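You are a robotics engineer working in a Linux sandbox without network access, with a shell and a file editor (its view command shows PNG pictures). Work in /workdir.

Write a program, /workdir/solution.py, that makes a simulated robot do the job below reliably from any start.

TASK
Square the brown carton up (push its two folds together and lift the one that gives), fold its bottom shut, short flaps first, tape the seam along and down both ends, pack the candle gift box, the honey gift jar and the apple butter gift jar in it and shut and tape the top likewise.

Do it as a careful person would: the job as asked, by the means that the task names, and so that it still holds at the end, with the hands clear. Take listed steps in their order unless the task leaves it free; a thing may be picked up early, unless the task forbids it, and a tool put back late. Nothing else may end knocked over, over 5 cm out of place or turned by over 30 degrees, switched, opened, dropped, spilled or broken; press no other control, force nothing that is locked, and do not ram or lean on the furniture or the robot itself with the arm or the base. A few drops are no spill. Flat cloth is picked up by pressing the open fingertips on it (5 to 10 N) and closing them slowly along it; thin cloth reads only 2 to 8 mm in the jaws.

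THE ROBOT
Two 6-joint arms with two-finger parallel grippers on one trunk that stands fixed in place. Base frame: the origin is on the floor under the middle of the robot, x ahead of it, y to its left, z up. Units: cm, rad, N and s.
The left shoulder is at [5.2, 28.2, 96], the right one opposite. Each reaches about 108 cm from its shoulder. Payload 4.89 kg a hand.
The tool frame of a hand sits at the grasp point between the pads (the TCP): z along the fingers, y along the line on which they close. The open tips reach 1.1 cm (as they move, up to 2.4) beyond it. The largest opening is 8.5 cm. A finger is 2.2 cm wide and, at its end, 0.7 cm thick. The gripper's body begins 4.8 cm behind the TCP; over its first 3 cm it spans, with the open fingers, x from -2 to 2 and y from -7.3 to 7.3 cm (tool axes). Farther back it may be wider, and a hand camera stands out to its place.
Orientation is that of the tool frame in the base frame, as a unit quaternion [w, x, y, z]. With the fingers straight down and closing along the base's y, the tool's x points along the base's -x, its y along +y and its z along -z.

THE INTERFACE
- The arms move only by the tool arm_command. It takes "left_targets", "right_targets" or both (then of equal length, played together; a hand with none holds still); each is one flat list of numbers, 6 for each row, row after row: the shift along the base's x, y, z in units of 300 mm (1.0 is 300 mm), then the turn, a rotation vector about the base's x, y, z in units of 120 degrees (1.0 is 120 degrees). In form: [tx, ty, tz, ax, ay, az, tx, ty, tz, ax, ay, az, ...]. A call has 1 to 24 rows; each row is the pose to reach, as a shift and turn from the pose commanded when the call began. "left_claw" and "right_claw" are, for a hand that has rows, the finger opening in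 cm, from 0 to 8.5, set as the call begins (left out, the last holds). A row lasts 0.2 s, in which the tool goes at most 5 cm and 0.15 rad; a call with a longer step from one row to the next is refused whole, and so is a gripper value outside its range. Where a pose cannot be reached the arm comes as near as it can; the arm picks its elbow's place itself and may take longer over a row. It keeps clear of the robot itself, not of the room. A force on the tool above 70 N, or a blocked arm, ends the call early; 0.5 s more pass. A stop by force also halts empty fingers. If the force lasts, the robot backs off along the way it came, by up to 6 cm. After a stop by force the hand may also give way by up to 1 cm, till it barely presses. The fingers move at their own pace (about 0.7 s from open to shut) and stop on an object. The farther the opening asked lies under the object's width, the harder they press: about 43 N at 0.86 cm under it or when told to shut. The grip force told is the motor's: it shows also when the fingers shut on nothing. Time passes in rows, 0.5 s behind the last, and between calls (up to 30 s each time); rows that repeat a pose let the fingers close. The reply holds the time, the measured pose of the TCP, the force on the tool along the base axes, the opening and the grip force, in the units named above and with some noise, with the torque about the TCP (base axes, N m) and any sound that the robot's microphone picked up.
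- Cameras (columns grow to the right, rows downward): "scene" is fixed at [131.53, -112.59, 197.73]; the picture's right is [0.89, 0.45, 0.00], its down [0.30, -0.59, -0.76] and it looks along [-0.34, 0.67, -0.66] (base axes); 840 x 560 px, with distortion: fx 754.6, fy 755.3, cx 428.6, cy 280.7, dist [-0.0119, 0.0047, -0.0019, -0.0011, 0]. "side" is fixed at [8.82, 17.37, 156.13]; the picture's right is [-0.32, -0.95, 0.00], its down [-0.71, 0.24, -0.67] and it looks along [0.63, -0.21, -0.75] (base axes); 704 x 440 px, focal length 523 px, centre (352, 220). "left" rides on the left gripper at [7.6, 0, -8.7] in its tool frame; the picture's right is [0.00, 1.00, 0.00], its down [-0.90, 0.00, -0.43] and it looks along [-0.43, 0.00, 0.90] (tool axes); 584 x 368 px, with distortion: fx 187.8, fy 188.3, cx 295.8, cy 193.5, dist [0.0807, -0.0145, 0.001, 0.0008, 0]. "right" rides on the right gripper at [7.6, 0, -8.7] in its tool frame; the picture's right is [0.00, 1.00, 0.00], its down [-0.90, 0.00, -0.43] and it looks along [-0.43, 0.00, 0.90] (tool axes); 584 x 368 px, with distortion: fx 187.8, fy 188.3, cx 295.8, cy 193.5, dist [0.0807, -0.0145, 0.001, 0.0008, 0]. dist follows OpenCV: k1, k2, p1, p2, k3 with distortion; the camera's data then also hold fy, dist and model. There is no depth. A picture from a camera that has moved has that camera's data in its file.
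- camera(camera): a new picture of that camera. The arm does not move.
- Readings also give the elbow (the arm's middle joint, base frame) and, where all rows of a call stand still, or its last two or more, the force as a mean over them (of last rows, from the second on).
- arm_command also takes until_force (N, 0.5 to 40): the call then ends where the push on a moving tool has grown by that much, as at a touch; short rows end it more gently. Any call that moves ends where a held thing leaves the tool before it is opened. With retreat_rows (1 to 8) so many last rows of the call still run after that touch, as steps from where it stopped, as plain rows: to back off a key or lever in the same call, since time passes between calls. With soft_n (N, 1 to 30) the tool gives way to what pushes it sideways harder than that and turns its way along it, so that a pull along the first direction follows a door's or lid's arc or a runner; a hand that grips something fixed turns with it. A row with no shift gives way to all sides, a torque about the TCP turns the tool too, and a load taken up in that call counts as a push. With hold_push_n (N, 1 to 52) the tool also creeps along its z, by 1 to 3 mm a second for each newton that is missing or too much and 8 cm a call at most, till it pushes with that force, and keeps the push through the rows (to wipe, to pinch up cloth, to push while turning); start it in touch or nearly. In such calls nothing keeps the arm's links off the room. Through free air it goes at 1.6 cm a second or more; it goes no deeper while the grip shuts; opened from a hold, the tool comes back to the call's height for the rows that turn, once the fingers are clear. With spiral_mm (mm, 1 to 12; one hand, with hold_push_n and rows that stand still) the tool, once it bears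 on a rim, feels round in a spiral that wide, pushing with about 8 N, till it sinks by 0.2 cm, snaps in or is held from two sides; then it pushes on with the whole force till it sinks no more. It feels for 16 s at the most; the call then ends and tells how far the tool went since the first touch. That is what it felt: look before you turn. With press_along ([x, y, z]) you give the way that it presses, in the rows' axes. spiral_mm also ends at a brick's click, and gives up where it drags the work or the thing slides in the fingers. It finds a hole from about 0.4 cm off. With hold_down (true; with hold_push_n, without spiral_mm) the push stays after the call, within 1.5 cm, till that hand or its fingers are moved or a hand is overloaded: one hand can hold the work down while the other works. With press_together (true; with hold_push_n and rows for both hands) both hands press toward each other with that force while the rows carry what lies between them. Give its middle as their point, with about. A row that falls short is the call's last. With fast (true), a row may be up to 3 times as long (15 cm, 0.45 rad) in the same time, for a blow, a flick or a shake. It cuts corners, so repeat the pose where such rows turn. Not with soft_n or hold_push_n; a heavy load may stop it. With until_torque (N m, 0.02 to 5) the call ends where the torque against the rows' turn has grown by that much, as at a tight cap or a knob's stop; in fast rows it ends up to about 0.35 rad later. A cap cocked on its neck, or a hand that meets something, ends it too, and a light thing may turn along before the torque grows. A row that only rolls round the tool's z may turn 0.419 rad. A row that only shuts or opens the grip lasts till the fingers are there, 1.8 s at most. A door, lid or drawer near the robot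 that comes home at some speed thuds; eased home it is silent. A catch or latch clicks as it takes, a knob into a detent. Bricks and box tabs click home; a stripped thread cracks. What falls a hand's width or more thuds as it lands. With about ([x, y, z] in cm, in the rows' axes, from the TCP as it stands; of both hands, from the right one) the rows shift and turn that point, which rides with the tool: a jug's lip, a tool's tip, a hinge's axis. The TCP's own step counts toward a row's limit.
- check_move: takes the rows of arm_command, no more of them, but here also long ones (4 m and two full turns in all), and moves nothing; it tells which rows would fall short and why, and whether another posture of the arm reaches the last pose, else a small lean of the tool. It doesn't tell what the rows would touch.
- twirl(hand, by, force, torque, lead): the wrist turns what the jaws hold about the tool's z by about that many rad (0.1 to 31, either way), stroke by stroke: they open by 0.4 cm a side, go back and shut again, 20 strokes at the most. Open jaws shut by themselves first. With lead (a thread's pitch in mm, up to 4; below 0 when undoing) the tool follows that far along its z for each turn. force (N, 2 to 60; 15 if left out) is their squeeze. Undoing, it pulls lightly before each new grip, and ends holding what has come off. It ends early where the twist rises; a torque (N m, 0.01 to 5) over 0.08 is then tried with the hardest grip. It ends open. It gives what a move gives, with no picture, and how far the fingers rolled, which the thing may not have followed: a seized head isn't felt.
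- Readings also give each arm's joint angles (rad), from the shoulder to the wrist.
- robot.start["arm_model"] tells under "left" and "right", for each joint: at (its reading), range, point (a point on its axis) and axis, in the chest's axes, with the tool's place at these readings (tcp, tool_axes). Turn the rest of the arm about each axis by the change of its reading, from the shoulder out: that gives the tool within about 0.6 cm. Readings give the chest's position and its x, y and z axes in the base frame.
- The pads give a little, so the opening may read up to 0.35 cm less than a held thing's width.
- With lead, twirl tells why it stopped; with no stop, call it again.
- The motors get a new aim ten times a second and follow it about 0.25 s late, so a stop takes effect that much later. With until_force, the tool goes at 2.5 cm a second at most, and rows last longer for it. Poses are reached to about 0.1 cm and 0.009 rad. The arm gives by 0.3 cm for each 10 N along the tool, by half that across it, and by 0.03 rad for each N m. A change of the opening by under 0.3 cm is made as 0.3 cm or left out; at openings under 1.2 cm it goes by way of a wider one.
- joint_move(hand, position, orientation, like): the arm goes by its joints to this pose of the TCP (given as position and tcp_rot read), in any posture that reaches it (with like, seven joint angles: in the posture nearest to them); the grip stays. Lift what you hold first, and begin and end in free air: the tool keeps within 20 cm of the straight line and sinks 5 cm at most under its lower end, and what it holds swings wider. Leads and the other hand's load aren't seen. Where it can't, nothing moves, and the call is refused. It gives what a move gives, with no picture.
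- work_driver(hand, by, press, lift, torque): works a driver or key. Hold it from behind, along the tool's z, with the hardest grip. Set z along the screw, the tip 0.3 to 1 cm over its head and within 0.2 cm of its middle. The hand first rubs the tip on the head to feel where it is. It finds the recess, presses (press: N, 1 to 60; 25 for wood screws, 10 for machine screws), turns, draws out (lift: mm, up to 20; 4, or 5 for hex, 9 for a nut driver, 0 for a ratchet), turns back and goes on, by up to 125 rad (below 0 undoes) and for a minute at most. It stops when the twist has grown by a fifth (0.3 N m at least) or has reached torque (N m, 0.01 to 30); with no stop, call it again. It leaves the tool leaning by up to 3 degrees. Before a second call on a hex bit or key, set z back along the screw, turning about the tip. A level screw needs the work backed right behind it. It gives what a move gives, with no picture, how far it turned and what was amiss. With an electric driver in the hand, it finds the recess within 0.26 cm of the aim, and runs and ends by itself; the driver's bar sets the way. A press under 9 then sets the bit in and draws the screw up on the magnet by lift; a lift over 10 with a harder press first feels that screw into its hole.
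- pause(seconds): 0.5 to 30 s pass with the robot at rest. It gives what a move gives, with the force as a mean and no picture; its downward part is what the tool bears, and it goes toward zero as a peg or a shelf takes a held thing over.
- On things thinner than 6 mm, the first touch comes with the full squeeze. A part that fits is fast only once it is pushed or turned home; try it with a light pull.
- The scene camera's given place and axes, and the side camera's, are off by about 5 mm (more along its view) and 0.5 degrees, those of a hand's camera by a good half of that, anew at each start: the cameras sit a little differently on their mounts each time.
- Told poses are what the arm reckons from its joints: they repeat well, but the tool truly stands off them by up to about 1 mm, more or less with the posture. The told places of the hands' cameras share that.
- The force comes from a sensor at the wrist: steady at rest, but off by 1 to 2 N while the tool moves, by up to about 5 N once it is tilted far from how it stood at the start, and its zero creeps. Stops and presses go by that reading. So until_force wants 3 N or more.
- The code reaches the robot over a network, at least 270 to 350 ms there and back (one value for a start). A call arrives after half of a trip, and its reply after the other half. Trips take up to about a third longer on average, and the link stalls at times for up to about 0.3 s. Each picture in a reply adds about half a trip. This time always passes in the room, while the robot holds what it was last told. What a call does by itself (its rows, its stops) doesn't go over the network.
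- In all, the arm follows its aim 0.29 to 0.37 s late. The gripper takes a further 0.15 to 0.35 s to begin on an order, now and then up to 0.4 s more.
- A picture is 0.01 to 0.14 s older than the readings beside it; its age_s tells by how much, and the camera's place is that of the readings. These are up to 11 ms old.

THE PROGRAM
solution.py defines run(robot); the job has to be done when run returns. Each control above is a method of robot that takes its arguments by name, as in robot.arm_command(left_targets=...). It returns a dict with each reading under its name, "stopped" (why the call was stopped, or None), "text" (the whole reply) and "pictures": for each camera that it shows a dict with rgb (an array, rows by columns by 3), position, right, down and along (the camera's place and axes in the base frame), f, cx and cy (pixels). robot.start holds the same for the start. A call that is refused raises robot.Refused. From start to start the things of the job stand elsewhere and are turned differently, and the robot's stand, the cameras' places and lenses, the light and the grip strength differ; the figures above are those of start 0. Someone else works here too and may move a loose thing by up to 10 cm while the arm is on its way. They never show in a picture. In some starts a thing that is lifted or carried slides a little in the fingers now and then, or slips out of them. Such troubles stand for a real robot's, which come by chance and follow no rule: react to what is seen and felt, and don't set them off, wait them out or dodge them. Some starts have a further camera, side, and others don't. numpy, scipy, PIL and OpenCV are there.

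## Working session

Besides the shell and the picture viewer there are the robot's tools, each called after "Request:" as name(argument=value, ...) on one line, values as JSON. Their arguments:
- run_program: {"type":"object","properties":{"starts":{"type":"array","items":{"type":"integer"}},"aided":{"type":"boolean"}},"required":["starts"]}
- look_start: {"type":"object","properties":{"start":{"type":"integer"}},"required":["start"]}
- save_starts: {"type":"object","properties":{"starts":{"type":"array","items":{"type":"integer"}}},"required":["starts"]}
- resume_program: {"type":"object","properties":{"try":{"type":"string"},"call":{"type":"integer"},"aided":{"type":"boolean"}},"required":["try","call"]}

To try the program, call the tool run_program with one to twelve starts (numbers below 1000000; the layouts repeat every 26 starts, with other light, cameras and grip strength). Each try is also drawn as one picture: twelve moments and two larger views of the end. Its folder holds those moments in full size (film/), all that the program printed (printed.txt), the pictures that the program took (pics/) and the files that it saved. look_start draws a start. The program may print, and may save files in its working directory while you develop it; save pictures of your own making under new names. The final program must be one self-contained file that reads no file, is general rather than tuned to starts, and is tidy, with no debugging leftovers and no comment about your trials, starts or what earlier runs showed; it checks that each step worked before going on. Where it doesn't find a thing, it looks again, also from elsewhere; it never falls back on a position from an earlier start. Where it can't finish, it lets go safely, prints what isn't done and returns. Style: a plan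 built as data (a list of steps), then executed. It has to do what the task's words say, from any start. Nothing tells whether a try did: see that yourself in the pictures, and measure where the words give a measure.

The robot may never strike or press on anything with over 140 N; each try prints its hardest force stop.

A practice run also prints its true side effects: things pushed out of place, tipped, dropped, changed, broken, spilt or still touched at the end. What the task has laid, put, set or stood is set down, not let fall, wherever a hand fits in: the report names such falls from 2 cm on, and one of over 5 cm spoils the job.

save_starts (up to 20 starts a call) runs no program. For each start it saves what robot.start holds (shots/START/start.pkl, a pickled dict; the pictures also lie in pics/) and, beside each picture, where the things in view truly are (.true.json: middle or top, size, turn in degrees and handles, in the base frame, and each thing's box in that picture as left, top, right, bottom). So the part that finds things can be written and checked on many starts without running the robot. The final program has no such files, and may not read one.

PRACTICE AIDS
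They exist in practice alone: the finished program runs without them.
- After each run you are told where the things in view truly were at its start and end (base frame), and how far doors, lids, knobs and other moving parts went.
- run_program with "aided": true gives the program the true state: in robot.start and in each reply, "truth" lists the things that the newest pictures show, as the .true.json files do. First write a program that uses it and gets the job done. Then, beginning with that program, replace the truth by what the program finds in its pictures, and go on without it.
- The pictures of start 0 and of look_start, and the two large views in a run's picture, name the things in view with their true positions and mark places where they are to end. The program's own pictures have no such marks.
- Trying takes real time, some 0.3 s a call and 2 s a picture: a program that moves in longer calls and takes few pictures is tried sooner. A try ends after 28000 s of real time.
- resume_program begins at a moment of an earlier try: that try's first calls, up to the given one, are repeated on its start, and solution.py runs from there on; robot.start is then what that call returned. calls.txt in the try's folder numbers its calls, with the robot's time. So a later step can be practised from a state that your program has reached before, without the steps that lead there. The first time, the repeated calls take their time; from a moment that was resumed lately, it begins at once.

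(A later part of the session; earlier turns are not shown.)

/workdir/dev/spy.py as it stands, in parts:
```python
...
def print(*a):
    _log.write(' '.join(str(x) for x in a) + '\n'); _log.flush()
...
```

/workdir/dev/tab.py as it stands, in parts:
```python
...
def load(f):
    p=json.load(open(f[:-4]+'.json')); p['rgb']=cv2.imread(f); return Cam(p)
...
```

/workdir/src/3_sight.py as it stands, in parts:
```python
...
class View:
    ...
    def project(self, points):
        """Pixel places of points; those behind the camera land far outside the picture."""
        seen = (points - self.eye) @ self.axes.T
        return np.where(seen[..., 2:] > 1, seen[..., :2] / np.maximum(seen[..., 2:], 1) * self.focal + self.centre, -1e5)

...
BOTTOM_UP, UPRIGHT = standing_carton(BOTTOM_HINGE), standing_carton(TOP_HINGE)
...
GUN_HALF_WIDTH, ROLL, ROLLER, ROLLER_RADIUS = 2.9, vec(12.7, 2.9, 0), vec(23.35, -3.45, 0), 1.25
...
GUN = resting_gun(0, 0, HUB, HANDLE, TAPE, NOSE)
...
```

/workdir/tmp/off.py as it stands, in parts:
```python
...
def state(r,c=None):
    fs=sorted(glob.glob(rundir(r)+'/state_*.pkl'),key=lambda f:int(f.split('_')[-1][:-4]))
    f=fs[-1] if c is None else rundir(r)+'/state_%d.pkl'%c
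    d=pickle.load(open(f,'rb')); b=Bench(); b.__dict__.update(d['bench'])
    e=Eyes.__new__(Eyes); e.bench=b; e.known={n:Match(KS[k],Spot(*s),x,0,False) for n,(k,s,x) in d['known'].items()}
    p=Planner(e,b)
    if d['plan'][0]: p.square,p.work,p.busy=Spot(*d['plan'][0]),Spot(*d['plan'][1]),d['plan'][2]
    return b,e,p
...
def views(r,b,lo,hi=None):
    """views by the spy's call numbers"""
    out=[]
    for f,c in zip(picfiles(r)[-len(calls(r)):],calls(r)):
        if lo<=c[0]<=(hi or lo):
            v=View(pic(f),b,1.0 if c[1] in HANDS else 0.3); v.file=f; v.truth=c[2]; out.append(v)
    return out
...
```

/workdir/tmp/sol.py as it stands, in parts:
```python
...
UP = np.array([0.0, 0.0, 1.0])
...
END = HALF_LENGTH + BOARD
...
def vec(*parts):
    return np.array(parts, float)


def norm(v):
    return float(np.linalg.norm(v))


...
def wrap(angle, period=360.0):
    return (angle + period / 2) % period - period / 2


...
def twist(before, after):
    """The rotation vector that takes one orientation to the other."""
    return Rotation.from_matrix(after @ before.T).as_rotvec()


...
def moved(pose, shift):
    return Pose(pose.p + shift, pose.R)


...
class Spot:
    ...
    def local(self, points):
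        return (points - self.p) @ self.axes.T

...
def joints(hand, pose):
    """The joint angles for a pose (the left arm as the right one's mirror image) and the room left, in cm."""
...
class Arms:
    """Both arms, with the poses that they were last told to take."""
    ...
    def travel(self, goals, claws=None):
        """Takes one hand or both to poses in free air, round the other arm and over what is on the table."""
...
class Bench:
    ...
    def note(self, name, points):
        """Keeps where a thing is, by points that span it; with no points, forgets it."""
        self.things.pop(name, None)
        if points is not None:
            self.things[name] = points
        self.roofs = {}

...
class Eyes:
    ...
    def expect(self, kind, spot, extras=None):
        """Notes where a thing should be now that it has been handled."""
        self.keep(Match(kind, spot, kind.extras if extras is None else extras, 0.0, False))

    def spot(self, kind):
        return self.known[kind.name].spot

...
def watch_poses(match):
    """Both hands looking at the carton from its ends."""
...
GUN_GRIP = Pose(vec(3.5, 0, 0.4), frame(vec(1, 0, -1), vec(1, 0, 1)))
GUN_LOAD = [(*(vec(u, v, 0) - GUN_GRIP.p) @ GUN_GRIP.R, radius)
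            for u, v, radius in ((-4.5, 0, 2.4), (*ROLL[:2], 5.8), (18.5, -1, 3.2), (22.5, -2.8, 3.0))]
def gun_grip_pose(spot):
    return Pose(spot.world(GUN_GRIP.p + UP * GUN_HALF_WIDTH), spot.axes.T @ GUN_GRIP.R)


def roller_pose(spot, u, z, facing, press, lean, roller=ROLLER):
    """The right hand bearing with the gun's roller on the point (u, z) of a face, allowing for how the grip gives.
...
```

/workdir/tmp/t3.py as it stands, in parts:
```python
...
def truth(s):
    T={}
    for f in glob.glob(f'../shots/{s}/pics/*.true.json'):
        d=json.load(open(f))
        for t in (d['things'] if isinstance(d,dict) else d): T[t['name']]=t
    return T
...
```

```bash
cd /workdir; cat dev/b.sh dev/spy.py dev/s.sh dev/lg.sh dev/f.sh dev/p.sh dev/ed.py; cat tmp/off.py tmp/t13.py tmp/t15.py tmp/t4.py
```

```text
#!/bin/bash
# b.sh ['{opt}' [experiment file]] -> solution.py with spy (dev); b.sh final -> plain
cd /workdir; cat src/[0-9]*.py > tmp/sol.py; cat tmp/sol.py > solution.py
if [ "$1" != final ]; then echo "OPT = ${1:-{\}}" >> solution.py; cat dev/spy.py >> solution.py; fi
if [ -n "$2" ]; then cat dev/$2 >> solution.py; fi
python3 -c "import ast;ast.parse(open('/workdir/solution.py').read())"


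# ======== development only
import json, traceback, time as _time, builtins
_log = open('log.txt', 'w')
def print(*a):
    _log.write(' '.join(str(x) for x in a) + '\n'); _log.flush()
TRUTH = {}; NOW = set(); CLOCK = [0, 0]
OPT = globals().get('OPT', {})
class Spy:
    def __init__(s, robot):
        s.r = robot; s.Refused = robot.Refused; s.start = dict(robot.start); s.note(robot.start)
        if OPT.get('noside', True): s.start['pictures'] = {k: v for k, v in s.start['pictures'].items() if k != 'side'}
        s.tl = open('truth.jsonl', 'w'); s.fl = open('forces.txt', 'w')
    def note(s, r):
        t = r.get('truth')
        if t:
            NOW.clear()
            for k in (t['things'] if isinstance(t, dict) else t): TRUTH[k['name']] = k; NOW.add(k['name'])
        CLOCK[0] = r.get('t', CLOCK[0])
    def __getattr__(s, name):
        def call(**kw):
            CLOCK[1] += 1
            r = getattr(s.r, name)(**kw); s.note(r)
            if name == 'camera':
                s.tl.write(json.dumps([CLOCK[1], kw['camera'], r.get('truth')]) + '\n'); s.tl.flush()
            else:
                who = [f.name for f in traceback.extract_stack() if f.name not in ('call', 'play', 'move', 'run', 'attempt', '<module>', 'wrapped', 'shift')][-2:]
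                s.fl.write('%d %.0f %s ' % (CLOCK[1], r['t'], '.'.join(who)) + ' '.join('%s %s F%s w%.1f g%.0f' % (h[0], np.round(JOB.planner.work.local(vec(*r[h + '_position'])) if JOB.planner.work else r[h + '_position'], 1), np.round((JOB.planner.work.axes if JOB.planner.work else np.eye(3)) @ r[h + '_contact_force']).astype(int), r[h + '_grip_width'], r[h + '_grip_force']) for h in HANDS) + ' ' + str(r['stopped'] or '')[:60] + ' '.join(re.findall(r'heard:.*', r['text'])) + '\n'); s.fl.flush()
                extra = [l for l in r['text'].split('\n') if 'out of reach' in l or 'thud' in l or 'snap' in l]
                if r['stopped'] and 'changed' not in r['stopped']: extra.append(r['stopped'])
                if r['stopped'] and 'left the tool' in r['stopped']: extra = ['SLIP z %.0f %.0f' % (r['left_position'][2] - 74, r['right_position'][2] - 74)] + extra[:-1]
                if extra and extra != ['heard: snap']: print('   !!', CLOCK[1], '.'.join(who), [e[:110] for e in extra])
                big = max(norm(r[h + '_contact_force']) for h in HANDS)
                if big > 30 and 'open_up' not in who: print('   force', CLOCK[1], '.'.join(who), round(big))
            return r
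        return call
def tflaps(side):
    return [round(TRUTH.get('brown carton %s %s flap' % (s, side), {}).get('now', -999)) for s in ('left', 'right', 'front', 'back')]
def carton_truth(kind):
    c = TRUTH.get('brown carton')
    if not c: return None
    sp = Spot(*c['centre'][:2], c['yaw'])
    if kind is FLAT: return sp.step(7.5)
    if kind is TUBE: return sp
    b = TRUTH.get('brown carton back wall'); l = TRUTH.get('brown carton left wall'); r = TRUTH.get('brown carton right wall')
    for a, bb, along in ((l, r, 0), (c, b, 90)):
        if a and bb and a['name'] in NOW and bb['name'] in NOW and not (along and kind is LYING):
            d = vec(*bb['centre']) - a['centre']
            return Spot(*((vec(*bb['centre']) + a['centre']) / 2)[:2], bearing(d) + along)
def err(m):
    t = None
    if m.kind.name == 'carton': t = carton_truth(m.kind)
    elif m.kind is GUN and 'red tape gun' in NOW:
        g = TRUTH['red tape gun']; t = Spot(*g['centre'][:2], g['yaw']).step(-9.3, -2.1)
    elif m.kind.name in TRUTH: t = Spot(*TRUTH[m.kind.name]['centre'][:2], TRUTH[m.kind.name]['yaw'])
    e = '' if t is None else 'err %.1f %.1f %.0f' % (*m.spot.local(t.p)[:2], wrap(t.yaw - m.spot.yaw, 180) if m.kind.period else 0)
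    if m.kind is TUBE: e += ' wall %s' % TRUTH.get('brown carton right wall', {}).get('now')
    if m.kind is BOTTOM_UP or m.kind is UPRIGHT: e += ' %s' % tflaps('bottom' if m.kind is BOTTOM_UP else 'top')
    return e
KN = {id(FLAT): 'flat', id(TUBE): 'tube', id(LYING): 'lying', id(BOTTOM_UP): 'botup', id(UPRIGHT): 'upright'}
def show(m): return '%s %.1f %.1f %.0f %s s%.2f%s %s' % (KN.get(id(m.kind), m.kind.name[:6]), *m.spot.p[:2], wrap(m.spot.yaw), [round(x) for x in m.extras] or '', m.score, '' if m.sound else '!', err(m))
_keep = Eyes.keep
def keep(s, m):
    if m.sound: print('   see', CLOCK[1], show(m))
    _keep(s, m)
Eyes.keep = keep
_seek = Eyes.seek
def seek(s, views, *kinds):
    ok = _seek(s, views, *kinds)
    if not ok or len(s.known) == 5: print('   seek', CLOCK[1], kinds[0].name, ok)
    return ok
Eyes.seek = seek
_choose = Planner.choose
def choose(s):
    try: _choose(s)
    finally: print('   square %.0f %.0f %.0f m%.1f work %.0f %.0f %.0f m%.1f' % (*s.square.p[:2], s.square.yaw, s.squaring_margins(s.square).min(), *s.work.p[:2], s.work.yaw, s.making_margins(s.work).min()))
Planner.choose = choose
_attempt = Job.attempt
def attempt(s, step):
    print('==', step.what, 'call', CLOCK[1], 't %.0f' % CLOCK[0])
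    if OPT.get('until') == step.what: return False
    return _attempt(s, step)
Job.attempt = attempt
_init = Job.__init__
def init(s, robot):
    global JOB
    JOB = s; _init(s, robot)
Job.__init__ = init
_run = run
def run(robot):
    try: _run(Spy(robot))
    except Exception: print(traceback.format_exc()[-700:])
import pickle, glob
def _kinds(): return [k for k in globals().values() if isinstance(k, Kind)]
def _sp(s): return s and (s.p[0], s.p[1], s.yaw)
def _ps(t): return t and Spot(*t)
def dump(j, what):
    ks = _kinds(); p = j.planner
    pickle.dump(dict(what=what, bench={k: v for k, v in j.bench.__dict__.items() if k != 'roofs'}, known={n: ([k is m.kind for k in ks].index(True), _sp(m.spot), m.extras) for n, m in j.eyes.known.items()},
                     plan=(_sp(p.square), _sp(p.work), p.busy), home=_sp(j.gun.home), origin=_sp(getattr(j.gun, 'origin', None)), packed=j.gifts.packed), open('state_%d.pkl' % CLOCK[1], 'wb'))
def restore(j):
    t, c = OPT['resume']; d = pickle.load(open(glob.glob('/workdir/runs/%s*/state_%d.pkl' % (t, c))[0], 'rb')); ks = _kinds()
    j.bench.__dict__.update(d['bench']); CLOCK[1] = c
    for n, (k, s, e) in d['known'].items(): j.eyes.known[n] = Match(ks[k], _ps(s), e, 0, False)
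    j.planner.square, j.planner.work, j.planner.busy = _ps(d['plan'][0]), _ps(d['plan'][1]), d['plan'][2]
    j.gun.home = _ps(d['home']); j.gifts.packed = d['packed']
    if d.get('origin'): j.gun.origin = _ps(d['origin'])
    return d['what']
_attempt2 = Job.attempt
def attempt2(s, step):
    if OPT.get('resume'):
        if 'what' not in OPT: OPT['what'] = restore(s)
        if step.what != OPT['what']: return True
        del OPT['resume']
        if 'experiment' in globals(): experiment(s); return False
    dump(s, step.what)
    return _attempt2(s, step)
Job.attempt = attempt2
#!/bin/bash
# s.sh n: troubles of the newest n runs
/workdir/dev/lg.sh $1 '^[^ =]|!!|force|seek' | grep -v "seek 10 " | cut -c1-${2:-150} | sed -e 's/The carton is packed and taped./OK/' | awk '/^##/{printf "\n%s ",$2; next}{printf "| %s ",$0}' | sed -e 's/  */ /g'; echo
#!/bin/bash
# lg.sh [n] [grep pattern]: logs of the newest n runs
for d in $(ls -d /workdir/runs/*/ | tail -${1:-1}); do echo "## $(basename $d)"; grep -E "${2:-.}" $d/log.txt | cut -c1-200; done
#!/bin/bash
# f.sh run from to
d=$(ls -d /workdir/runs/${1/last/}*/ | tail -1)
awk -v a=$2 -v b=$3 '$1>=a && $1<=b' $d/forces.txt | sed -e 's/  */ /g' -e 's/\[ /[/g' -e 's/stopped in row/STOP/' -e 's/_run_code\.//' | cut -c1-${4:-150}
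#!/bin/bash
# p.sh run fromcall tocall [scale cols]: pictures by the spy's call numbers -> tmp/a.png
cd /workdir/tmp; python3 t6.py "$@"
def sub(f,*pairs):
    f='/workdir/src/'+f if not f.startswith('/') else f
    s=open(f).read()
    for a,b in zip(pairs[::2],pairs[1::2]):
        assert s.count(a)==1,(f,a,s.count(a))
        s=s.replace(a,b)
    open(f,'w').write(s)
def cut(f,a,b,new):
    f='/workdir/src/'+f
    s=open(f).read(); assert s.count(a)==1,(f,a,s.count(a))
    i=s.index(a); j=s.index(b,i+1) if b else len(s)
    open(f,'w').write(s[:i]+new+s[j:])
from sol import *
import pickle,json,glob,os,sys,time
from PIL import Image
import sol
KS=[k for k in vars(sol).values() if isinstance(k,Kind)]
def rundir(r): return sorted(glob.glob('/workdir/runs/%s*'%r))[-1]
def state(r,c=None):
    fs=sorted(glob.glob(rundir(r)+'/state_*.pkl'),key=lambda f:int(f.split('_')[-1][:-4]))
    f=fs[-1] if c is None else rundir(r)+'/state_%d.pkl'%c
    d=pickle.load(open(f,'rb')); b=Bench(); b.__dict__.update(d['bench'])
    e=Eyes.__new__(Eyes); e.bench=b; e.known={n:Match(KS[k],Spot(*s),x,0,False) for n,(k,s,x) in d['known'].items()}
    p=Planner(e,b)
    if d['plan'][0]: p.square,p.work,p.busy=Spot(*d['plan'][0]),Spot(*d['plan'][1]),d['plan'][2]
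    return b,e,p
def picfiles(r):
    return sorted((f for f in glob.glob(rundir(r)+'/pics/*.png') if not os.path.basename(f).startswith('000')),key=lambda f:int(os.path.basename(f).split('_')[0]))
def calls(r): return [json.loads(l) for l in open(rundir(r)+'/truth.jsonl')]
def pic(f):
    d=json.load(open(f[:-4]+'.json')); d['rgb']=np.array(Image.open(f).convert('RGB')); return d
def views(r,b,lo,hi=None):
    """views by the spy's call numbers"""
    out=[]
    for f,c in zip(picfiles(r)[-len(calls(r)):],calls(r)):
        if lo<=c[0]<=(hi or lo):
            v=View(pic(f),b,1.0 if c[1] in HANDS else 0.3); v.file=f; v.truth=c[2]; out.append(v)
    return out
def sh(m): return '%s %.1f %.1f %.0f %s s%.2f%s'%(m.kind.name[:6],*m.spot.p[:2],wrap(m.spot.yaw),[round(x) for x in m.extras],m.score,'' if m.sound else '!')
from off import *
from scipy.optimize import minimize
PARTS=[Part('red plastic', drum(*ROLL, 3.8, (2.4,))), Part('red plastic', block((2, 6.9), (-1.0, 1.0), (-1.7, 1.7))), Part('tape', drum(*ROLL, 5.65, (-2.4, 2.4)))]
def grip_of(s):
    R=spin(vec(0,1,0),s[3]*5); c=vec(*ROLL,0)
    return Pose(c+R@(GUN_GRIP.p-c)-s[:3],R@GUN_GRIP.R)
def est(v,hand):
    def score(s):
        g=grip_of(s)
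        return sum(float((m*w).sum()) for m,w in v.outline([Part(p.look,hand.p+(p.points-g.p)@g.R@hand.R.T) for p in PARTS]))/1000
    t=time.time()
    s=np.zeros(4)
    for size in (1.0,0.3):
        s=minimize(lambda s:-score(s),s,method='Nelder-Mead',options=dict(initial_simplex=s+np.vstack([np.zeros(4),np.eye(4)*size]),xatol=0.01,fatol=1e-3)).x
    return s,score(s),time.time()-t
for r in sys.argv[1:]:
    b,e,p=state(r); F={int(l.split()[0]):l for l in open(rundir(r)+'/forces.txt')}
    out=[]
    for c in calls(r):
        prev=F.get(c[0]-1,'')
        if c[1]=='right' and ('take.grip' in prev or 'tape.gauge' in prev):
            v=views(r,b,c[0])[0]
            z=v.axes[2]*0.902-v.axes[1]*0.431; R=np.column_stack([cross(v.axes[0],z),v.axes[0],z]); hand=Pose(v.eye-R@EYE,R)
            s,sc,t=est(v,hand); g=grip_of(s)
            if 'take.grip' in prev: g0,s0=g,s; out.append('\n  %d %s p%.1f'%(c[0],(g.p-GUN_GRIP.p).round(2),s[3]*5))
            else: out.append('-> %s p%.1f sc%.0f %.1fs'%((g.p-g0.p).round(2),(s[3]-s0[3])*5,sc,t))
    print(r,' '.join(out))
from off import *
for r,lo,hi in (('056_start20',163,164),('056_start20',165,171),('056_start21',204,205),('056_start21',206,212),('052_start9',225,231),('055_start11',309,309),('056_start16',138,138),('056_start16',1,10)):
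    b,e,p=state(r) if r[:3]!='052' else state('055_start9'); vs=views(r,b,lo,hi); 
    if r[:3]=='052': b.things={}
    b.note(GUN.name,None); allowed=b.inset>-2
    if r[:3]!='052' and hi>10:
        for o,pts in b.things.items(): allowed=allowed&(depth_inside(~b.footprint(pts))>1.5)
    t=time.time(); ms=[search(vs,k,allowed) for k in GUNS]
    T=[k for v in vs for k in ((v.truth['things'] if isinstance(v.truth,dict) else v.truth) or []) if 'gun' in k['name']]
    print(r,len(vs),[sh(m)[7:] for m in ms],'%.1fs'%(time.time()-t),T and (T[0]['handles'],T[0]['yaw'],T[0].get('tilt')))
from sol import *
import pickle,time,sys
class R:
    def __init__(s,d): s.start=d
for s in range(26):
    d=pickle.load(open(f'../shots/{s}/start.pkl','rb')); j=Job(R(d)); b=j.bench
    views=[View(p,b,1.0 if c in HANDS else 0.4) for c,p in d['pictures'].items()]
    b.find_top(views); ok=[j.eyes.seek(views,k) for k in (FLAT,GUN,*GOODS)]
    if not all(ok): print(s,ok); continue
    b.find_obstacles(); j.eyes.expect(FLAT,printed_end(views,j.eyes.spot(FLAT))); p=j.planner; t=time.time()
    try: p.choose()
    except Trouble as e: print(e)
    f=j.eyes.spot(FLAT); mm=p.making_margins(p.work); sm=p.squaring_margins(p.square)
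    print(s,'flat %.0f %.0f %.0f'%(*f.p[:2],wrap(f.yaw)),'sq %.0f %.0f %.0f m%.1f@%d'%(*p.square.p[:2],wrap(p.square.yaw),sm.min(),sm.argmin()),'work %.0f %.0f %.0f m%.1f@%d'%(*p.work.p[:2],wrap(p.work.yaw),mm.min(),mm.argmin()),[int(p.in_the_way(k)) for k in GOODS] if p.busy is not None else '','%.0fs'%(time.time()-t))
print(np.round(mm,1))
```

```bash
cd /workdir; ls runs/056_start20 | head -50
```

```text
calls.txt
film
film.png
forces.txt
log.txt
pics
printed.txt
solution.py
state_0.pkl
state_10.pkl
state_106.pkl
state_116.pkl
state_125.pkl
state_58.pkl
state_93.pkl
truth.jsonl
```

```bash
cd /workdir; grep -H "SLIP" runs/05*/log.txt | cut -c1-140; for r in 056_start20:150:160 056_start21:190:200 056_start25:140:175; do IFS=: read a b c <<< $r; echo $a; dev/f.sh $a $b $c 130; done | head -80
```

```text
runs/055_start11/log.txt:   !! 176 put_back.travel ['SLIP z 30 21', 'heard: thud']
runs/055_start12/log.txt:   !! 262 set_down.travel ['SLIP z 24 34', 'heard: thud']
runs/056_start18/log.txt:   !! 275 pack.pick ['SLIP z 8 34']
runs/056_start20/log.txt:   !! 157 put_back.travel ['SLIP z 32 22']
runs/056_start21/log.txt:   !! 47 set_down.travel ['SLIP z 14 34']
runs/056_start21/log.txt:   !! 198 tape.lay_strip ['SLIP z 22 33']
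056_start20
150 403 gauge.travel l [-18.8 -1.2 29.7] F[0 1 1] w8.5 g0 r [25.1 -0.5 23.3] F[0 0 -6] w2.2 g38 
151 404 gauge.travel l [-18.8 -1.2 29.7] F[1 1 1] w8.5 g0 r [22. -1.2 24.1] F[0 0 -6] w2.2 g38 
152 408 gauge.feel l [-18.8 -1.2 29.7] F[1 1 1] w8.5 g0 r [22. -1.2 20.8] F[-1 0 -4] w2.2 g38 STOP 14 (right hand): the force on t
153 409 tape.gauge l [-18.8 -1.2 29.7] F[0 1 1] w8.5 g0 r [22. -1.2 23.8] F[-1 0 -6] w2.2 g38 
155 411 let_go.back_off l [-18.8 -1.2 32. ] F[0 1 1] w8.5 g0 r [22. -1.2 23.8] F[-1 0 -6] w2.2 g38 
156 413 let_go.back_off l [-18.8 -1.2 32. ] F[0 1 1] w8.5 g0 r [22. -1.2 32. ] F[-1 0 -6] w2.2 g38 
157 417 put_back.travel l [-18.8 -1.2 32. ] F[0 1 1] w8.5 g0 r [42.3 0.7 22.2] F[-1 0 -1] w0.0 g28 STOP 14 (right hand): the held 
158 423 inspect.travel l [-18.4 -0.8 29.8] F[0 1 2] w8.5 g0 r [22.9 -0.1 27.7] F[-1 -1 -1] w8.5 g0 
159 425 inspect.travel l [-18.3 -0.8 29.5] F[0 1 1] w8.5 g0 r [19.7 -1.5 29.5] F[0 -1 -1] w8.5 g0 
056_start21
190 480 shut_flaps.travel l [-3.7 0.9 29.9] F[0 0 0] w8.5 g0 r [21.6 1.3 23.8] F[0 -2 -4] w2.2 g36 
191 484 tape.shut_flaps l [-3.7 0.8 24.9] F[0 0 0] w8.5 g0 r [21.5 1.3 23.8] F[0 -1 -4] w2.2 g36 
192 485 tape.shut_flaps l [-3.8 0.9 24.4] F[0 0 0] w8.5 g0 r [21.5 1.3 23.8] F[0 -2 -4] w2.2 g36 
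193 487 tape.shut_flaps l [-3.9 0.9 24.4] F[1 0 0] w7.3 g0 r [21.5 1.3 23.8] F[0 -2 -4] w2.2 g37 
194 488 tape.shut_flaps l [-4. 0.8 24.1] F[1 1 2] w6.3 g1 r [21.5 1.3 23.8] F[0 -2 -4] w2.2 g37 
195 490 tape.shut_flaps l [-4.1 0.9 23.5] F[0 0 1] w5.2 g1 r [21.5 1.3 23.8] F[0 -2 -4] w2.2 g37 
196 492 tape.shut_flaps l [-4.2 0.8 22.5] F[0 0 6] w3.9 g0 r [21.5 1.3 23.8] F[0 -2 -4] w2.2 g37 
197 494 tape.shut_flaps l [-4.2 0.8 21.6] F[0 0 5] w3.8 g0 r [21.5 1.3 23.8] F[0 -2 -4] w2.2 g37 
198 497 tape.lay_strip l [-4.2 0.8 21.8] F[1 1 5] w3.8 g0 r [18.2 1.2 33. ] F[0 -2 0] w0.0 g30 STOP 4 (right hand): the held thing
199 499 let_go.back_off l [-4.2 0.8 31.8] F[0 0 -1] w3.8 g0 r [18.2 1.2 33. ] F[0 -2 0] w0.0 g29 
200 504 inspect.travel l [-19. 0.3 32.1] F[0 0 -1] w8.5 g0 r [18. -0.3 32.2] F[0 3 2] w8.5 g0 
056_start25
140 371 inspect.travel l [-20. -0.8 30. ] F[0 0 0] w8.5 g0 r [17.9 -0.8 30. ] F[2 1 1] w8.5 g0 
143 377 inspect.travel l [-20. -0.8 30. ] F[0 -1 -1] w8.5 g0 r [49.7 12.1 16.1] F[3 -1 0] w8.5 g0 
145 379 let_go.back_off l [-20. -0.8 31.9] F[1 -1 -1] w8.5 g0 r [49.7 12.1 16.1] F[3 0 -1] w8.5 g0 
146 382 let_go.back_off l [-20. -0.8 32. ] F[1 -1 -1] w8.5 g0 r [49.7 12.1 28.1] F[3 0 -1] w8.5 g0 
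```

```bash
cd /workdir; cat runs/056_start25/log.txt | tail -22 | cut -c1-170; dev/f.sh 056_start25 120 140 130; cat runs/056_start20/printed.txt | tail -8; tail -12 runs/056_start20/log.txt | cut -c1-150
```

```text
   see 93 tube 76.2 -8.1 -57 [90] s0.73 err 0.2 0.3 1 wall 89.5
== turn it bottom up call 93 t 210
   see 96 tube 76.2 -7.9 -54 [90] s0.73 err 0.3 0.3 -2 wall 89.5
   see 106 botup 66.4 -6.6 -46 [0, 26, 0, 0] s0.68 err 0.4 0.2 -1 [0, 0, 0, 0]
== fold the short bottom flaps call 106 t 242
   see 109 botup 66.3 -6.6 -46 [0, 26, 0, -1] s0.69 err 0.4 0.3 -0 [0, 0, 0, 0]
== fold the long bottom flaps call 116 t 286
   see 119 botup 66.0 -6.2 -46 [90, 90, 0, 0] s0.69 err 0.3 0.2 -1 [89, 94, 0, 0]
== tape the bottom call 125 t 333
   see 128 botup 65.6 -6.4 -45 [90, 90, 52, 54] s0.71 err 0.4 0.1 -1 [89, 94, 53, 53]
   tape 0.35 [0. 0.]
   see 130 tape g 122.8 -41.2 79  s0.70 err -0.4 0.2 1
tape the bottom: a pose is out of reach
   see 135 botup 65.6 -6.4 -45 [90, 67, 52, 54] s0.71 err 0.4 0.1 -1 [89, 94, 53, 53]
   tape 0.29 [0.03 0.02]
   see 137 tape g 122.7 -41.3 79  s0.69 err -0.3 0.2 1
tape the bottom: a pose is out of reach
   see 142 botup 65.6 -6.4 -45 [90, 67, 53, 54] s0.71 err 0.4 0.1 -1 [89, 94, 53, 53]
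   tape 0.26 [0.02 0.  ]
   see 144 tape g 122.8 -41.2 79  s0.70 err -0.4 0.2 1
tape the bottom: a pose is out of reach
Not done: tape the bottom; lay the carton on its side; stand it on its bottom; spread the long top flaps; pack the candle gift box; pack the honey gift jar; pack the appl
120 295 come_down.travel l [-0.8 10.9 31. ] F[0 0 0] w6.0 g0 r [-1.1 -11.7 30.8] F[2 1 0] w6.0 g0 
121 298 come_down.approach l [-0.8 11. 25.9] F[0 0 0] w6.0 g0 r [-1.1 -11.6 25.9] F[1 0 1] w6.0 g0 
122 304 fold_long_flaps.bend l [-0.9 4. 23.3] F[1 3 4] w6.1 g1 r [-1. -4.6 23.3] F[2 -4 4] w6.0 g1 
123 307 fold_long_flaps.bend l [-0.9 3.2 21. ] F[0 -4 11] w6.1 g2 r [-1. -3.9 21. ] F[2 4 8] w6.0 g1 
124 328 bend.wait l [-0.8 3.2 21. ] F[0 -3 11] w6.1 g2 r [-1. -3.9 21. ] F[2 4 8] w6.0 g2 
125 333 attempt2.fold_long_flaps l [-0.8 9.9 32.7] F[0 0 0] w6.0 g0 r [-1.1 -10.6 32.8] F[2 1 0] w6.0 g0 
126 339 inspect.travel l [-19.9 -0.1 30.1] F[1 -1 -1] w8.5 g0 r [18. -0.6 30.1] F[1 1 0] w8.5 g0 
129 345 inspect.travel l [-19.9 -0.1 30.1] F[1 0 -1] w8.5 g0 r [49.3 11.6 16.1] F[3 -1 0] w8.5 g0 
131 347 let_go.back_off l [-19.9 -0.1 32. ] F[1 -1 -1] w8.5 g0 r [49.3 11.6 16.1] F[2 0 -1] w8.5 g0 
132 350 let_go.back_off l [-19.9 -0.1 32. ] F[1 -1 -1] w8.5 g0 r [49.4 11.6 28.1] F[3 0 -1] w8.5 g0 
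133 355 inspect.travel l [-20. -0.8 30.1] F[1 -1 0] w8.5 g0 r [18. -0.9 30.2] F[1 1 1] w8.5 g0 
136 361 inspect.travel l [-20. -0.8 30.1] F[0 0 -1] w8.5 g0 r [49.7 12.2 16. ] F[2 -1 -1] w8.5 g0 
138 363 let_go.back_off l [-20. -0.8 32. ] F[0 -1 -1] w8.5 g0 r [49.7 12.2 16. ] F[2 -1 -1] w8.5 g0 
139 366 let_go.back_off l [-20. -0.8 32. ] F[1 -1 -1] w8.5 g0 r [49.7 12.2 27.9] F[3 -1 -1] w8.5 g0 
140 371 inspect.travel l [-20. -0.8 30. ] F[0 0 0] w8.5 g0 r [17.9 -0.8 30. ] F[2 1 1] w8.5 g0 
   see 204 botup 64.3 -11.0 -44 [90, 85, 56, 56] s0.77 err -0.0 0.2 -0 [92, 89, 53, 53]
   tape 0.34 [0.02 0.01]
   seek 207 tape gun False
   seek 214 tape gun False
   seek 217 tape gun False
   seek 224 tape gun False
   seek 227 tape gun False
   seek 234 tape gun False
   seek 237 tape gun False
   seek 244 tape gun False
tape the bottom: the tape gun is not to be seen as it should be
Not done: tape the bottom; lay the carton on its side; stand it on its bottom; spread the long top flaps; pack the candle gift box; pack the honey gif
```

View /workdir/runs/056_start25/film.png

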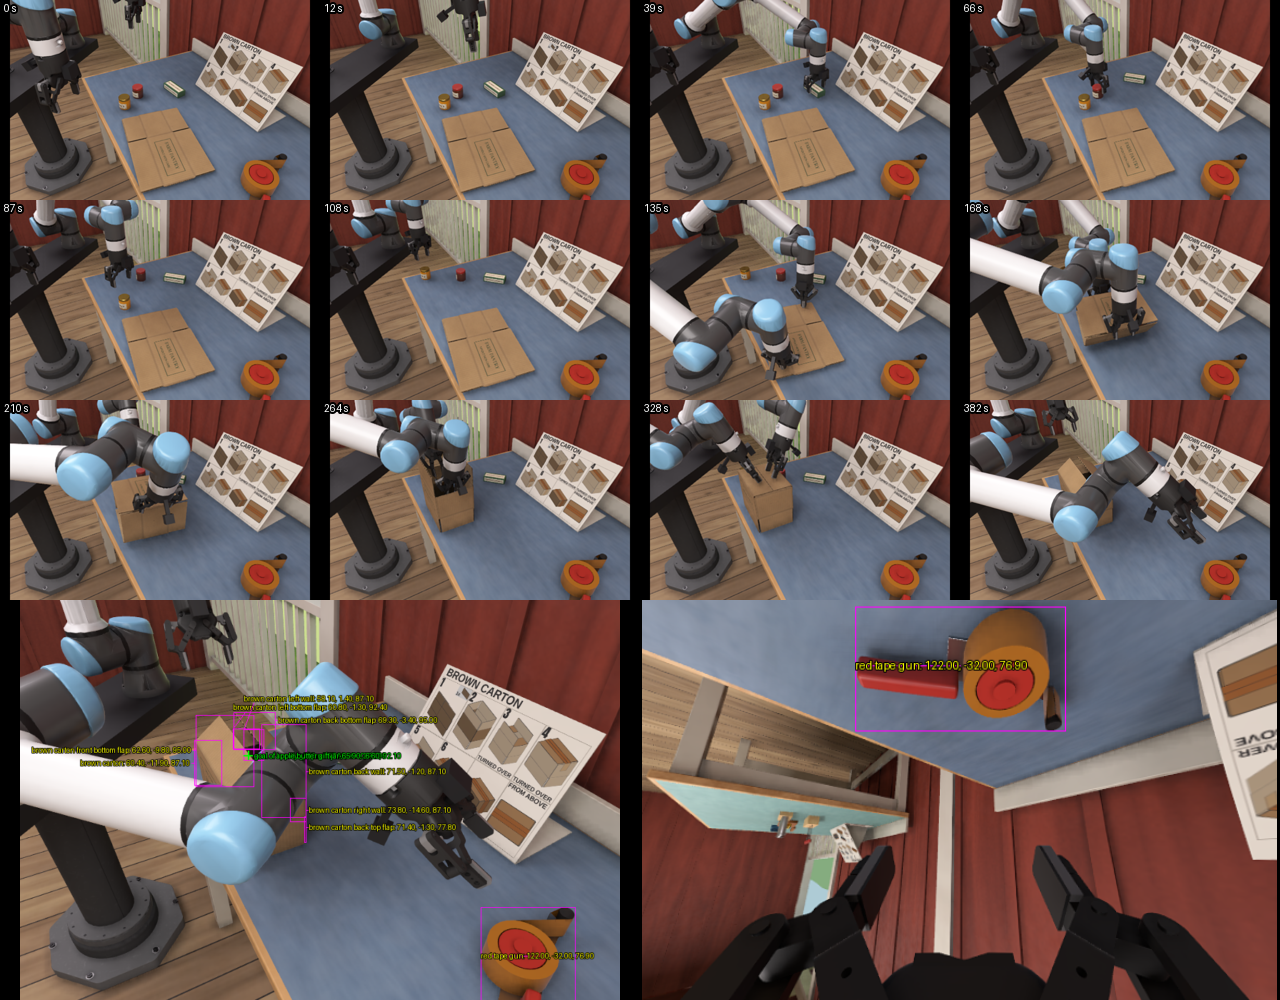

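```bash
cd /workdir; grep -H "tape g " runs/05[3-6]*/log.txt | awk '{print $1,$3,$6,$7,$8}' | sed -e 's/runs.//' -e 's/.log.txt://' | awk '{k=$1; if(k!=p){printf "\n%s",k; n=0}; if(n<2) printf " | %s: %s %s %s",$2,$3,$4,$5; n++; p=k}'; echo; python3 - <<'E'
import json,glob
for s in range(26):
    for f in glob.glob(f'/workdir/shots/{s}/pics/*scene*.true.json'):
        t=json.load(open(f)); t=t['things'] if isinstance(t,dict) else t
        for k in t:
            if 'gun' in k['name']: print(s,k['handles'],k['yaw'],end=' | ')
E
```

```text
053_start0 | 10: 102.6 -41.5 54 | 124: 102.8 -41.6 54
053_start1 | 10: 105.7 -52.7 54 | 127: 105.7 -52.5 54
053_start13 | 10: 39.3 -97.4 21
053_start14 | 10: 104.3 -36.1 74 | 118: 104.5 -36.2 73
054_start13 | 10: 39.3 -97.4 21
054_start2 | 10: 108.1 -53.4 37 | 137: 108.0 -53.1 36
054_start3 | 10: 109.5 -53.4 67 | 133: 109.5 -53.3 66
054_start4 | 10: 35.0 -88.8 6 | 148: 35.4 -88.3 6
054_start5 | 10: 109.8 -33.8 31 | 110: 109.4 -33.7 31
054_start6 | 10: 111.1 -38.2 66 | 143: 110.9 -38.0 66
055_start10 | 10: 111.5 -44.9 61 | 131: 111.3 -44.6 61
055_start11 | 10: 99.3 -37.8 42 | 114: 99.6 -38.1 42
055_start12 | 11: 103.3 -51.4 49 | 142: 103.5 -51.4 48
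055_start13 | 10: 39.3 -97.4 21 | 147: 39.5 -97.2 21
055_start15 | 17: 102.3 -44.7 47 | 151: 102.6 -44.5 46
055_start7 | 10: 115.9 -47.4 40
055_start8 | 10: 101.9 -49.3 54
055_start9 | 10: 116.3 -42.2 68 | 131: 116.1 -42.2 68
056_start16 | 10: 96.7 -36.8 60 | 138: 96.6 -36.9 60
056_start17 | 10: 110.2 -36.1 45 | 105: 110.1 -35.7 46
056_start18 | 10: 101.8 -37.5 42 | 107: 102.0 -37.4 42
056_start19 | 10: 114.6 -35.5 76 | 130: 115.1 -35.5 75
056_start20 | 10: 102.3 -55.7 54 | 130: 102.6 -55.8 54
056_start21 | 10: 107.4 -40.1 60 | 139: 107.5 -39.9 60
056_start22 | 10: 102.3 -49.5 54 | 130: 102.0 -49.3 54
056_start23 | 10: 96.0 -41.7 52 | 114: 96.2 -41.5 52
056_start24 | 10: 113.2 -37.0 60 | 122: 113.2 -36.9 61
056_start25 | 10: 122.3 -41.4 80 | 130: 122.8 -41.2 79
```

```bash
cd /workdir; cat src/[0-9]*.py > tmp/sol.py; cd tmp; sed -i -e 's/drum(\*ROLL,/drum(*ROLL[:2],/g' -e 's/c=vec(\*ROLL,0)/c=ROLL/' t13.py; python3 t13.py 056_start16 056_start17 056_start18 056_start20 056_start21 056_start24 055_start11 055_start10; ls /workdir/runs/056_start16/film | head -20
```

```text
056_start16 
  145 [ 0.03 -0.08 -0.03] p0.9 -> [-0.09 -0.01  0.27] p1.4 sc25 0.0s 
  340 [-0.06 -0.07  0.15] p1.7 -> [-0.04 -0.01  0.09] p0.4 sc25 0.0s
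056_start17 
  121 [-0.03  0.1   0.33] p0.9 -> [-0.12 -0.01  0.3 ] p1.5 sc24 0.0s 
  314 [-0.05  0.1   0.19] p1.1 -> [-0.13 -0.    0.35] p1.6 sc24 0.0s
056_start18 
  113 [-0.08  0.38  0.41] p1.5 -> [-3.72  0.04  0.79] p0.1 sc19 0.0s 
  142 [-0.08  0.36  0.34] p1.7 -> [-0.01  0.    0.16] p1.2 sc24 0.0s 
  362 [-0.07  0.35  0.4 ] p1.8 -> [-0.14  0.01 -0.09] p-4.7 sc21 0.0s 
  389 [-0.19  0.37  0.44] p2.5 -> [-3.39  0.07  0.13] p-1.4 sc20 0.0s 
  429 [-0.08  0.36  0.3 ] p1.2 -> [-0.09 -0.01  0.23] p1.1 sc24 0.0s
056_start20 
  146 [-0.04  0.14  0.83] p1.5 -> [-0.25  0.05  0.69] p-9.7 sc16 0.0s
056_start21 
  155 [ 0.16 -0.12  0.04] p1.6 -> [-0.3  -0.02  0.06] p-3.4 sc23 0.0s 
  181 [ 0.08 -0.1   0.16] p2.2 -> [-0.04 -0.03  0.15] p0.8 sc25 0.0s
056_start24 
  139 [-0.01  0.31  0.22] p1.8 -> [-0.12  0.01 -0.04] p-3.7 sc23 0.0s 
  167 [-0.05  0.35  0.34] p2.0 -> [-0.05 -0.03 -0.07] p-3.2 sc23 0.1s 
  195 [-0.1   0.34  0.28] p1.8 -> [-0.14 -0.02  0.12] p-2.9 sc22 0.0s
055_start11 
  120 [-0.07  0.17  0.58] p2.3 -> [-0.04 -0.01  0.19] p1.1 sc24 0.0s
055_start10 
  147 [-0.17 -0.05  0.17] p2.6 -> [ 0.01 -0.01 -0.  ] p-0.2 sc25 0.0s
00_0s.png
01_35s.png
02_71s.png
03_115s.png
04_174s.png
05_268s.png
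06_343s.png
07_492s.png
08_682s.png
09_844s.png
10_993s.png
11_1109s.png
```

```bash
cd /workdir/tmp; cat > t16.py <<'E'
from off import *
for r in ('056_start16','056_start20','054_start4','055_start13'):
    b,e,p=state(r); g=e.spot(GUN); w=p.work
    A=Arms.__new__(Arms); A.bench=b; A.load={'left':(),'right':GUN_LOAD}
    b.note(GUN.name,None); e.expect(BOTTOM_UP,w,(90,90,52,52))
    A.aim={'left':watch_poses(e.known['carton'])['left'],'right':moved(gun_grip_pose(g),UP*4)}
    goal=moved(roller_pose(w,END+7,0,90,0,0),UP*3)
    print(r,'gun',w.local(g.p).round(0),round(wrap(g.yaw-w.yaw)),joints('right',A.aim['right'])[0].round(2),joints('right',goal)[0].round(2), 'turn',np.degrees(norm(twist(A.aim['right'].R,goal.R))).round())
    def mv(*st,**k):
        for s in st[::4]:
            P=s['right']; ax=P.R@GUN_GRIP.R.T; o=P.p-ax@GUN_GRIP.p
            print('    hand',w.local(P.p).round(0),'roller',w.local(o+ax@ROLLER).round(0),'c',(w.axes@ax[:,2]).round(1))
    A.move=mv; A.pose=lambda h:A.aim[h]
    A.travel({'right':goal})
E
python3 t16.py
```

```text
056_start16 gun [42.  0.  0.] 104 [-0.23  1.14  0.92  2.34  0.83  1.98] [-0.1   0.54  1.64  2.75  0.99 -0.71] turn 170.0
    hand [42.  4. 12.] roller [41. 24. 12.] c [-0.  0.  1.]
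    hand [42.  3. 32.] roller [41. 23. 31.] c [-0.  0.  1.]
    hand [38.  1. 46.] roller [35. 21. 46.] c [-0.1 -0.   1. ]
    hand [36.  1. 46.] roller [26. 19. 45.] c [-0.4 -0.2  0.9]
    hand [33.  1. 47.] roller [18. 14. 41.] c [-0.6 -0.4  0.6]
    hand [30.  1. 47.] roller [14.  9. 36.] c [-0.6 -0.7  0.4]
    hand [26.  1. 46.] roller [14.  4. 31.] c [-0.4 -0.9  0.1]
    hand [23. -0. 46.] roller [17.  1. 27.] c [-0.1 -1.   0. ]
    hand [23.  0. 35.] roller [19.  1. 15.] c [-0. -1.  0.]
    hand [22. -0. 24.] roller [18.  0.  4.] c [-0. -1.  0.]
056_start20 gun [59. -7.  0.] 98 [-0.42  1.42  0.3   1.93  0.81  1.87] [-0.15  0.51  1.69  2.72  0.96 -0.78] turn 175.0
    hand [57. -3.  8.] roller [56. 18.  8.] c [-0.1 -0.   1. ]
    hand [53. -0. 12.] roller [45. 18. 11.] c [-0.4 -0.1  0.9]
    hand [48.  2. 15.] roller [35. 16. 11.] c [-0.6 -0.4  0.7]
    hand [41.  2. 19.] roller [26. 12.  9.] c [-0.7 -0.6  0.4]
    hand [34.  2. 21.] roller [21.  7.  6.] c [-0.5 -0.9  0.2]
    hand [26.  1. 23.] roller [19.  2.  4.] c [-0.2 -1.   0. ]
054_start4 gun [ 48. -58.   0.] 60 [-1.51  0.5   2.14  2.58  0.79  1.49] [-0.33  0.18  2.17  2.86  0.95 -0.8 ] turn 159.0
    hand [ 50. -55.   9.] roller [ 63. -40.   9.] c [-0. -0.  1.]
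    hand [ 51. -56.  17.] roller [ 64. -41.  17.] c [-0. -0.  1.]
    hand [ 51. -56.  26.] roller [ 64. -40.  25.] c [-0. -0.  1.]
    hand [ 50. -52.  30.] roller [ 61. -34.  29.] c [-0.1  0.1  1. ]
    hand [ 50. -45.  30.] roller [ 55. -25.  29.] c [-0.3  0.1  0.9]
    hand [ 49. -38.  29.] roller [ 48. -18.  27.] c [-0.6  0.1  0.8]
    hand [ 47. -31.  29.] roller [ 41. -12.  24.] c [-0.7 -0.1  0.7]
    hand [ 44. -24.  29.] roller [34. -9. 21.] c [-0.8 -0.3  0.5]
    hand [ 40. -18.  29.] roller [28. -7. 18.] c [-0.8 -0.5  0.4]
    hand [ 36. -12.  29.] roller [24. -5. 15.] c [-0.7 -0.7  0.2]
    hand [31. -7. 30.] roller [21. -4. 12.] c [-0.4 -0.9  0.1]
    hand [25. -2. 30.] roller [19. -1. 11.] c [-0.2 -1.   0. ]
    hand [22. -0. 26.] roller [18.  0.  6.] c [-0. -1. -0.]
055_start13 gun [ 59. -53.   0.] 80 [-1.45  0.66  1.74  2.15  0.82  1.22] [-0.42  0.14  2.22  2.88  0.95 -0.79] turn 173.0
    hand [ 60. -47.   8.] roller [ 65. -28.   7.] c [-0.1  0.   1. ]
    hand [ 58. -39.  10.] roller [ 57. -19.   9.] c [-0.3  0.   0.9]
    hand [ 55. -31.  12.] roller [ 49. -12.   9.] c [-0.5 -0.1  0.8]
    hand [ 52. -24.  14.] roller [41. -8.  8.] c [-0.7 -0.2  0.7]
    hand [ 47. -17.  16.] roller [34. -6.  7.] c [-0.7 -0.5  0.5]
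    hand [ 41. -11.  18.] roller [28. -4.  5.] c [-0.7 -0.7  0.3]
    hand [35. -6. 20.] roller [23. -3.  4.] c [-0.5 -0.9  0.2]
    hand [27. -3. 23.] roller [20. -1.  4.] c [-0.2 -1.   0. ]
    hand [22. -0. 24.] roller [18. -0.  4.] c [ 0. -1.  0.]
```

```bash
cd /workdir/tmp; cat > t17.py <<'E'
from off import *
b,e,p=state('055_start9'); b.things={}
vs=views('052_start9',b,200,240)
print([ (os.path.basename(v.file)) for v in vs])
T=[k for v in vs for k in ((v.truth['things'] if isinstance(v.truth,dict) else v.truth) or []) if 'gun' in k['name']][0]; print(T)
tiles=[]
for v in vs:
    c=v.project(vec(*T['centre']))
    if not (40<c[0]<v.size[0]-40 and 30<c[1]<v.size[1]-30): continue
    im=Image.open(v.file).convert('RGB'); r=int(20*v.focal[0]/((vec(*T['centre'])-v.eye)@v.axes[2]))
    tiles.append(im.crop((int(c[0]-r),int(c[1]-r),int(c[0]+r),int(c[1]+r))).resize((300,300)))
tiles=tiles[:6]
W=Image.new('RGB',(300*3,600))
for i,t in enumerate(tiles): W.paste(t,(300*(i%3),300*(i//3)))
W.save('a.png')
E
python3 t17.py
```

```text
['245_left.png', '246_right.png', '248_left.png', '249_right.png', '251_left.png', '252_right.png', '262_left.png', '263_right.png', '265_right.png', '266_scene.png', '268_left.png', '269_right.png', '271_left.png', '272_right.png', '273_scene.png', '275_right.png', '276_scene.png', '278_left.png', '279_right.png', '281_left.png', '282_right.png']
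{'name': 'red tape gun', 'centre': [79.2, -5.8, 76.7], 'size': [30.7, 12.5, 5.8], 'yaw': -160.0, 'tilt': 176, 'foot_top_z': [72.7, 80.8], 'handles': [[88.6, -4.2, 76.1]]}
```

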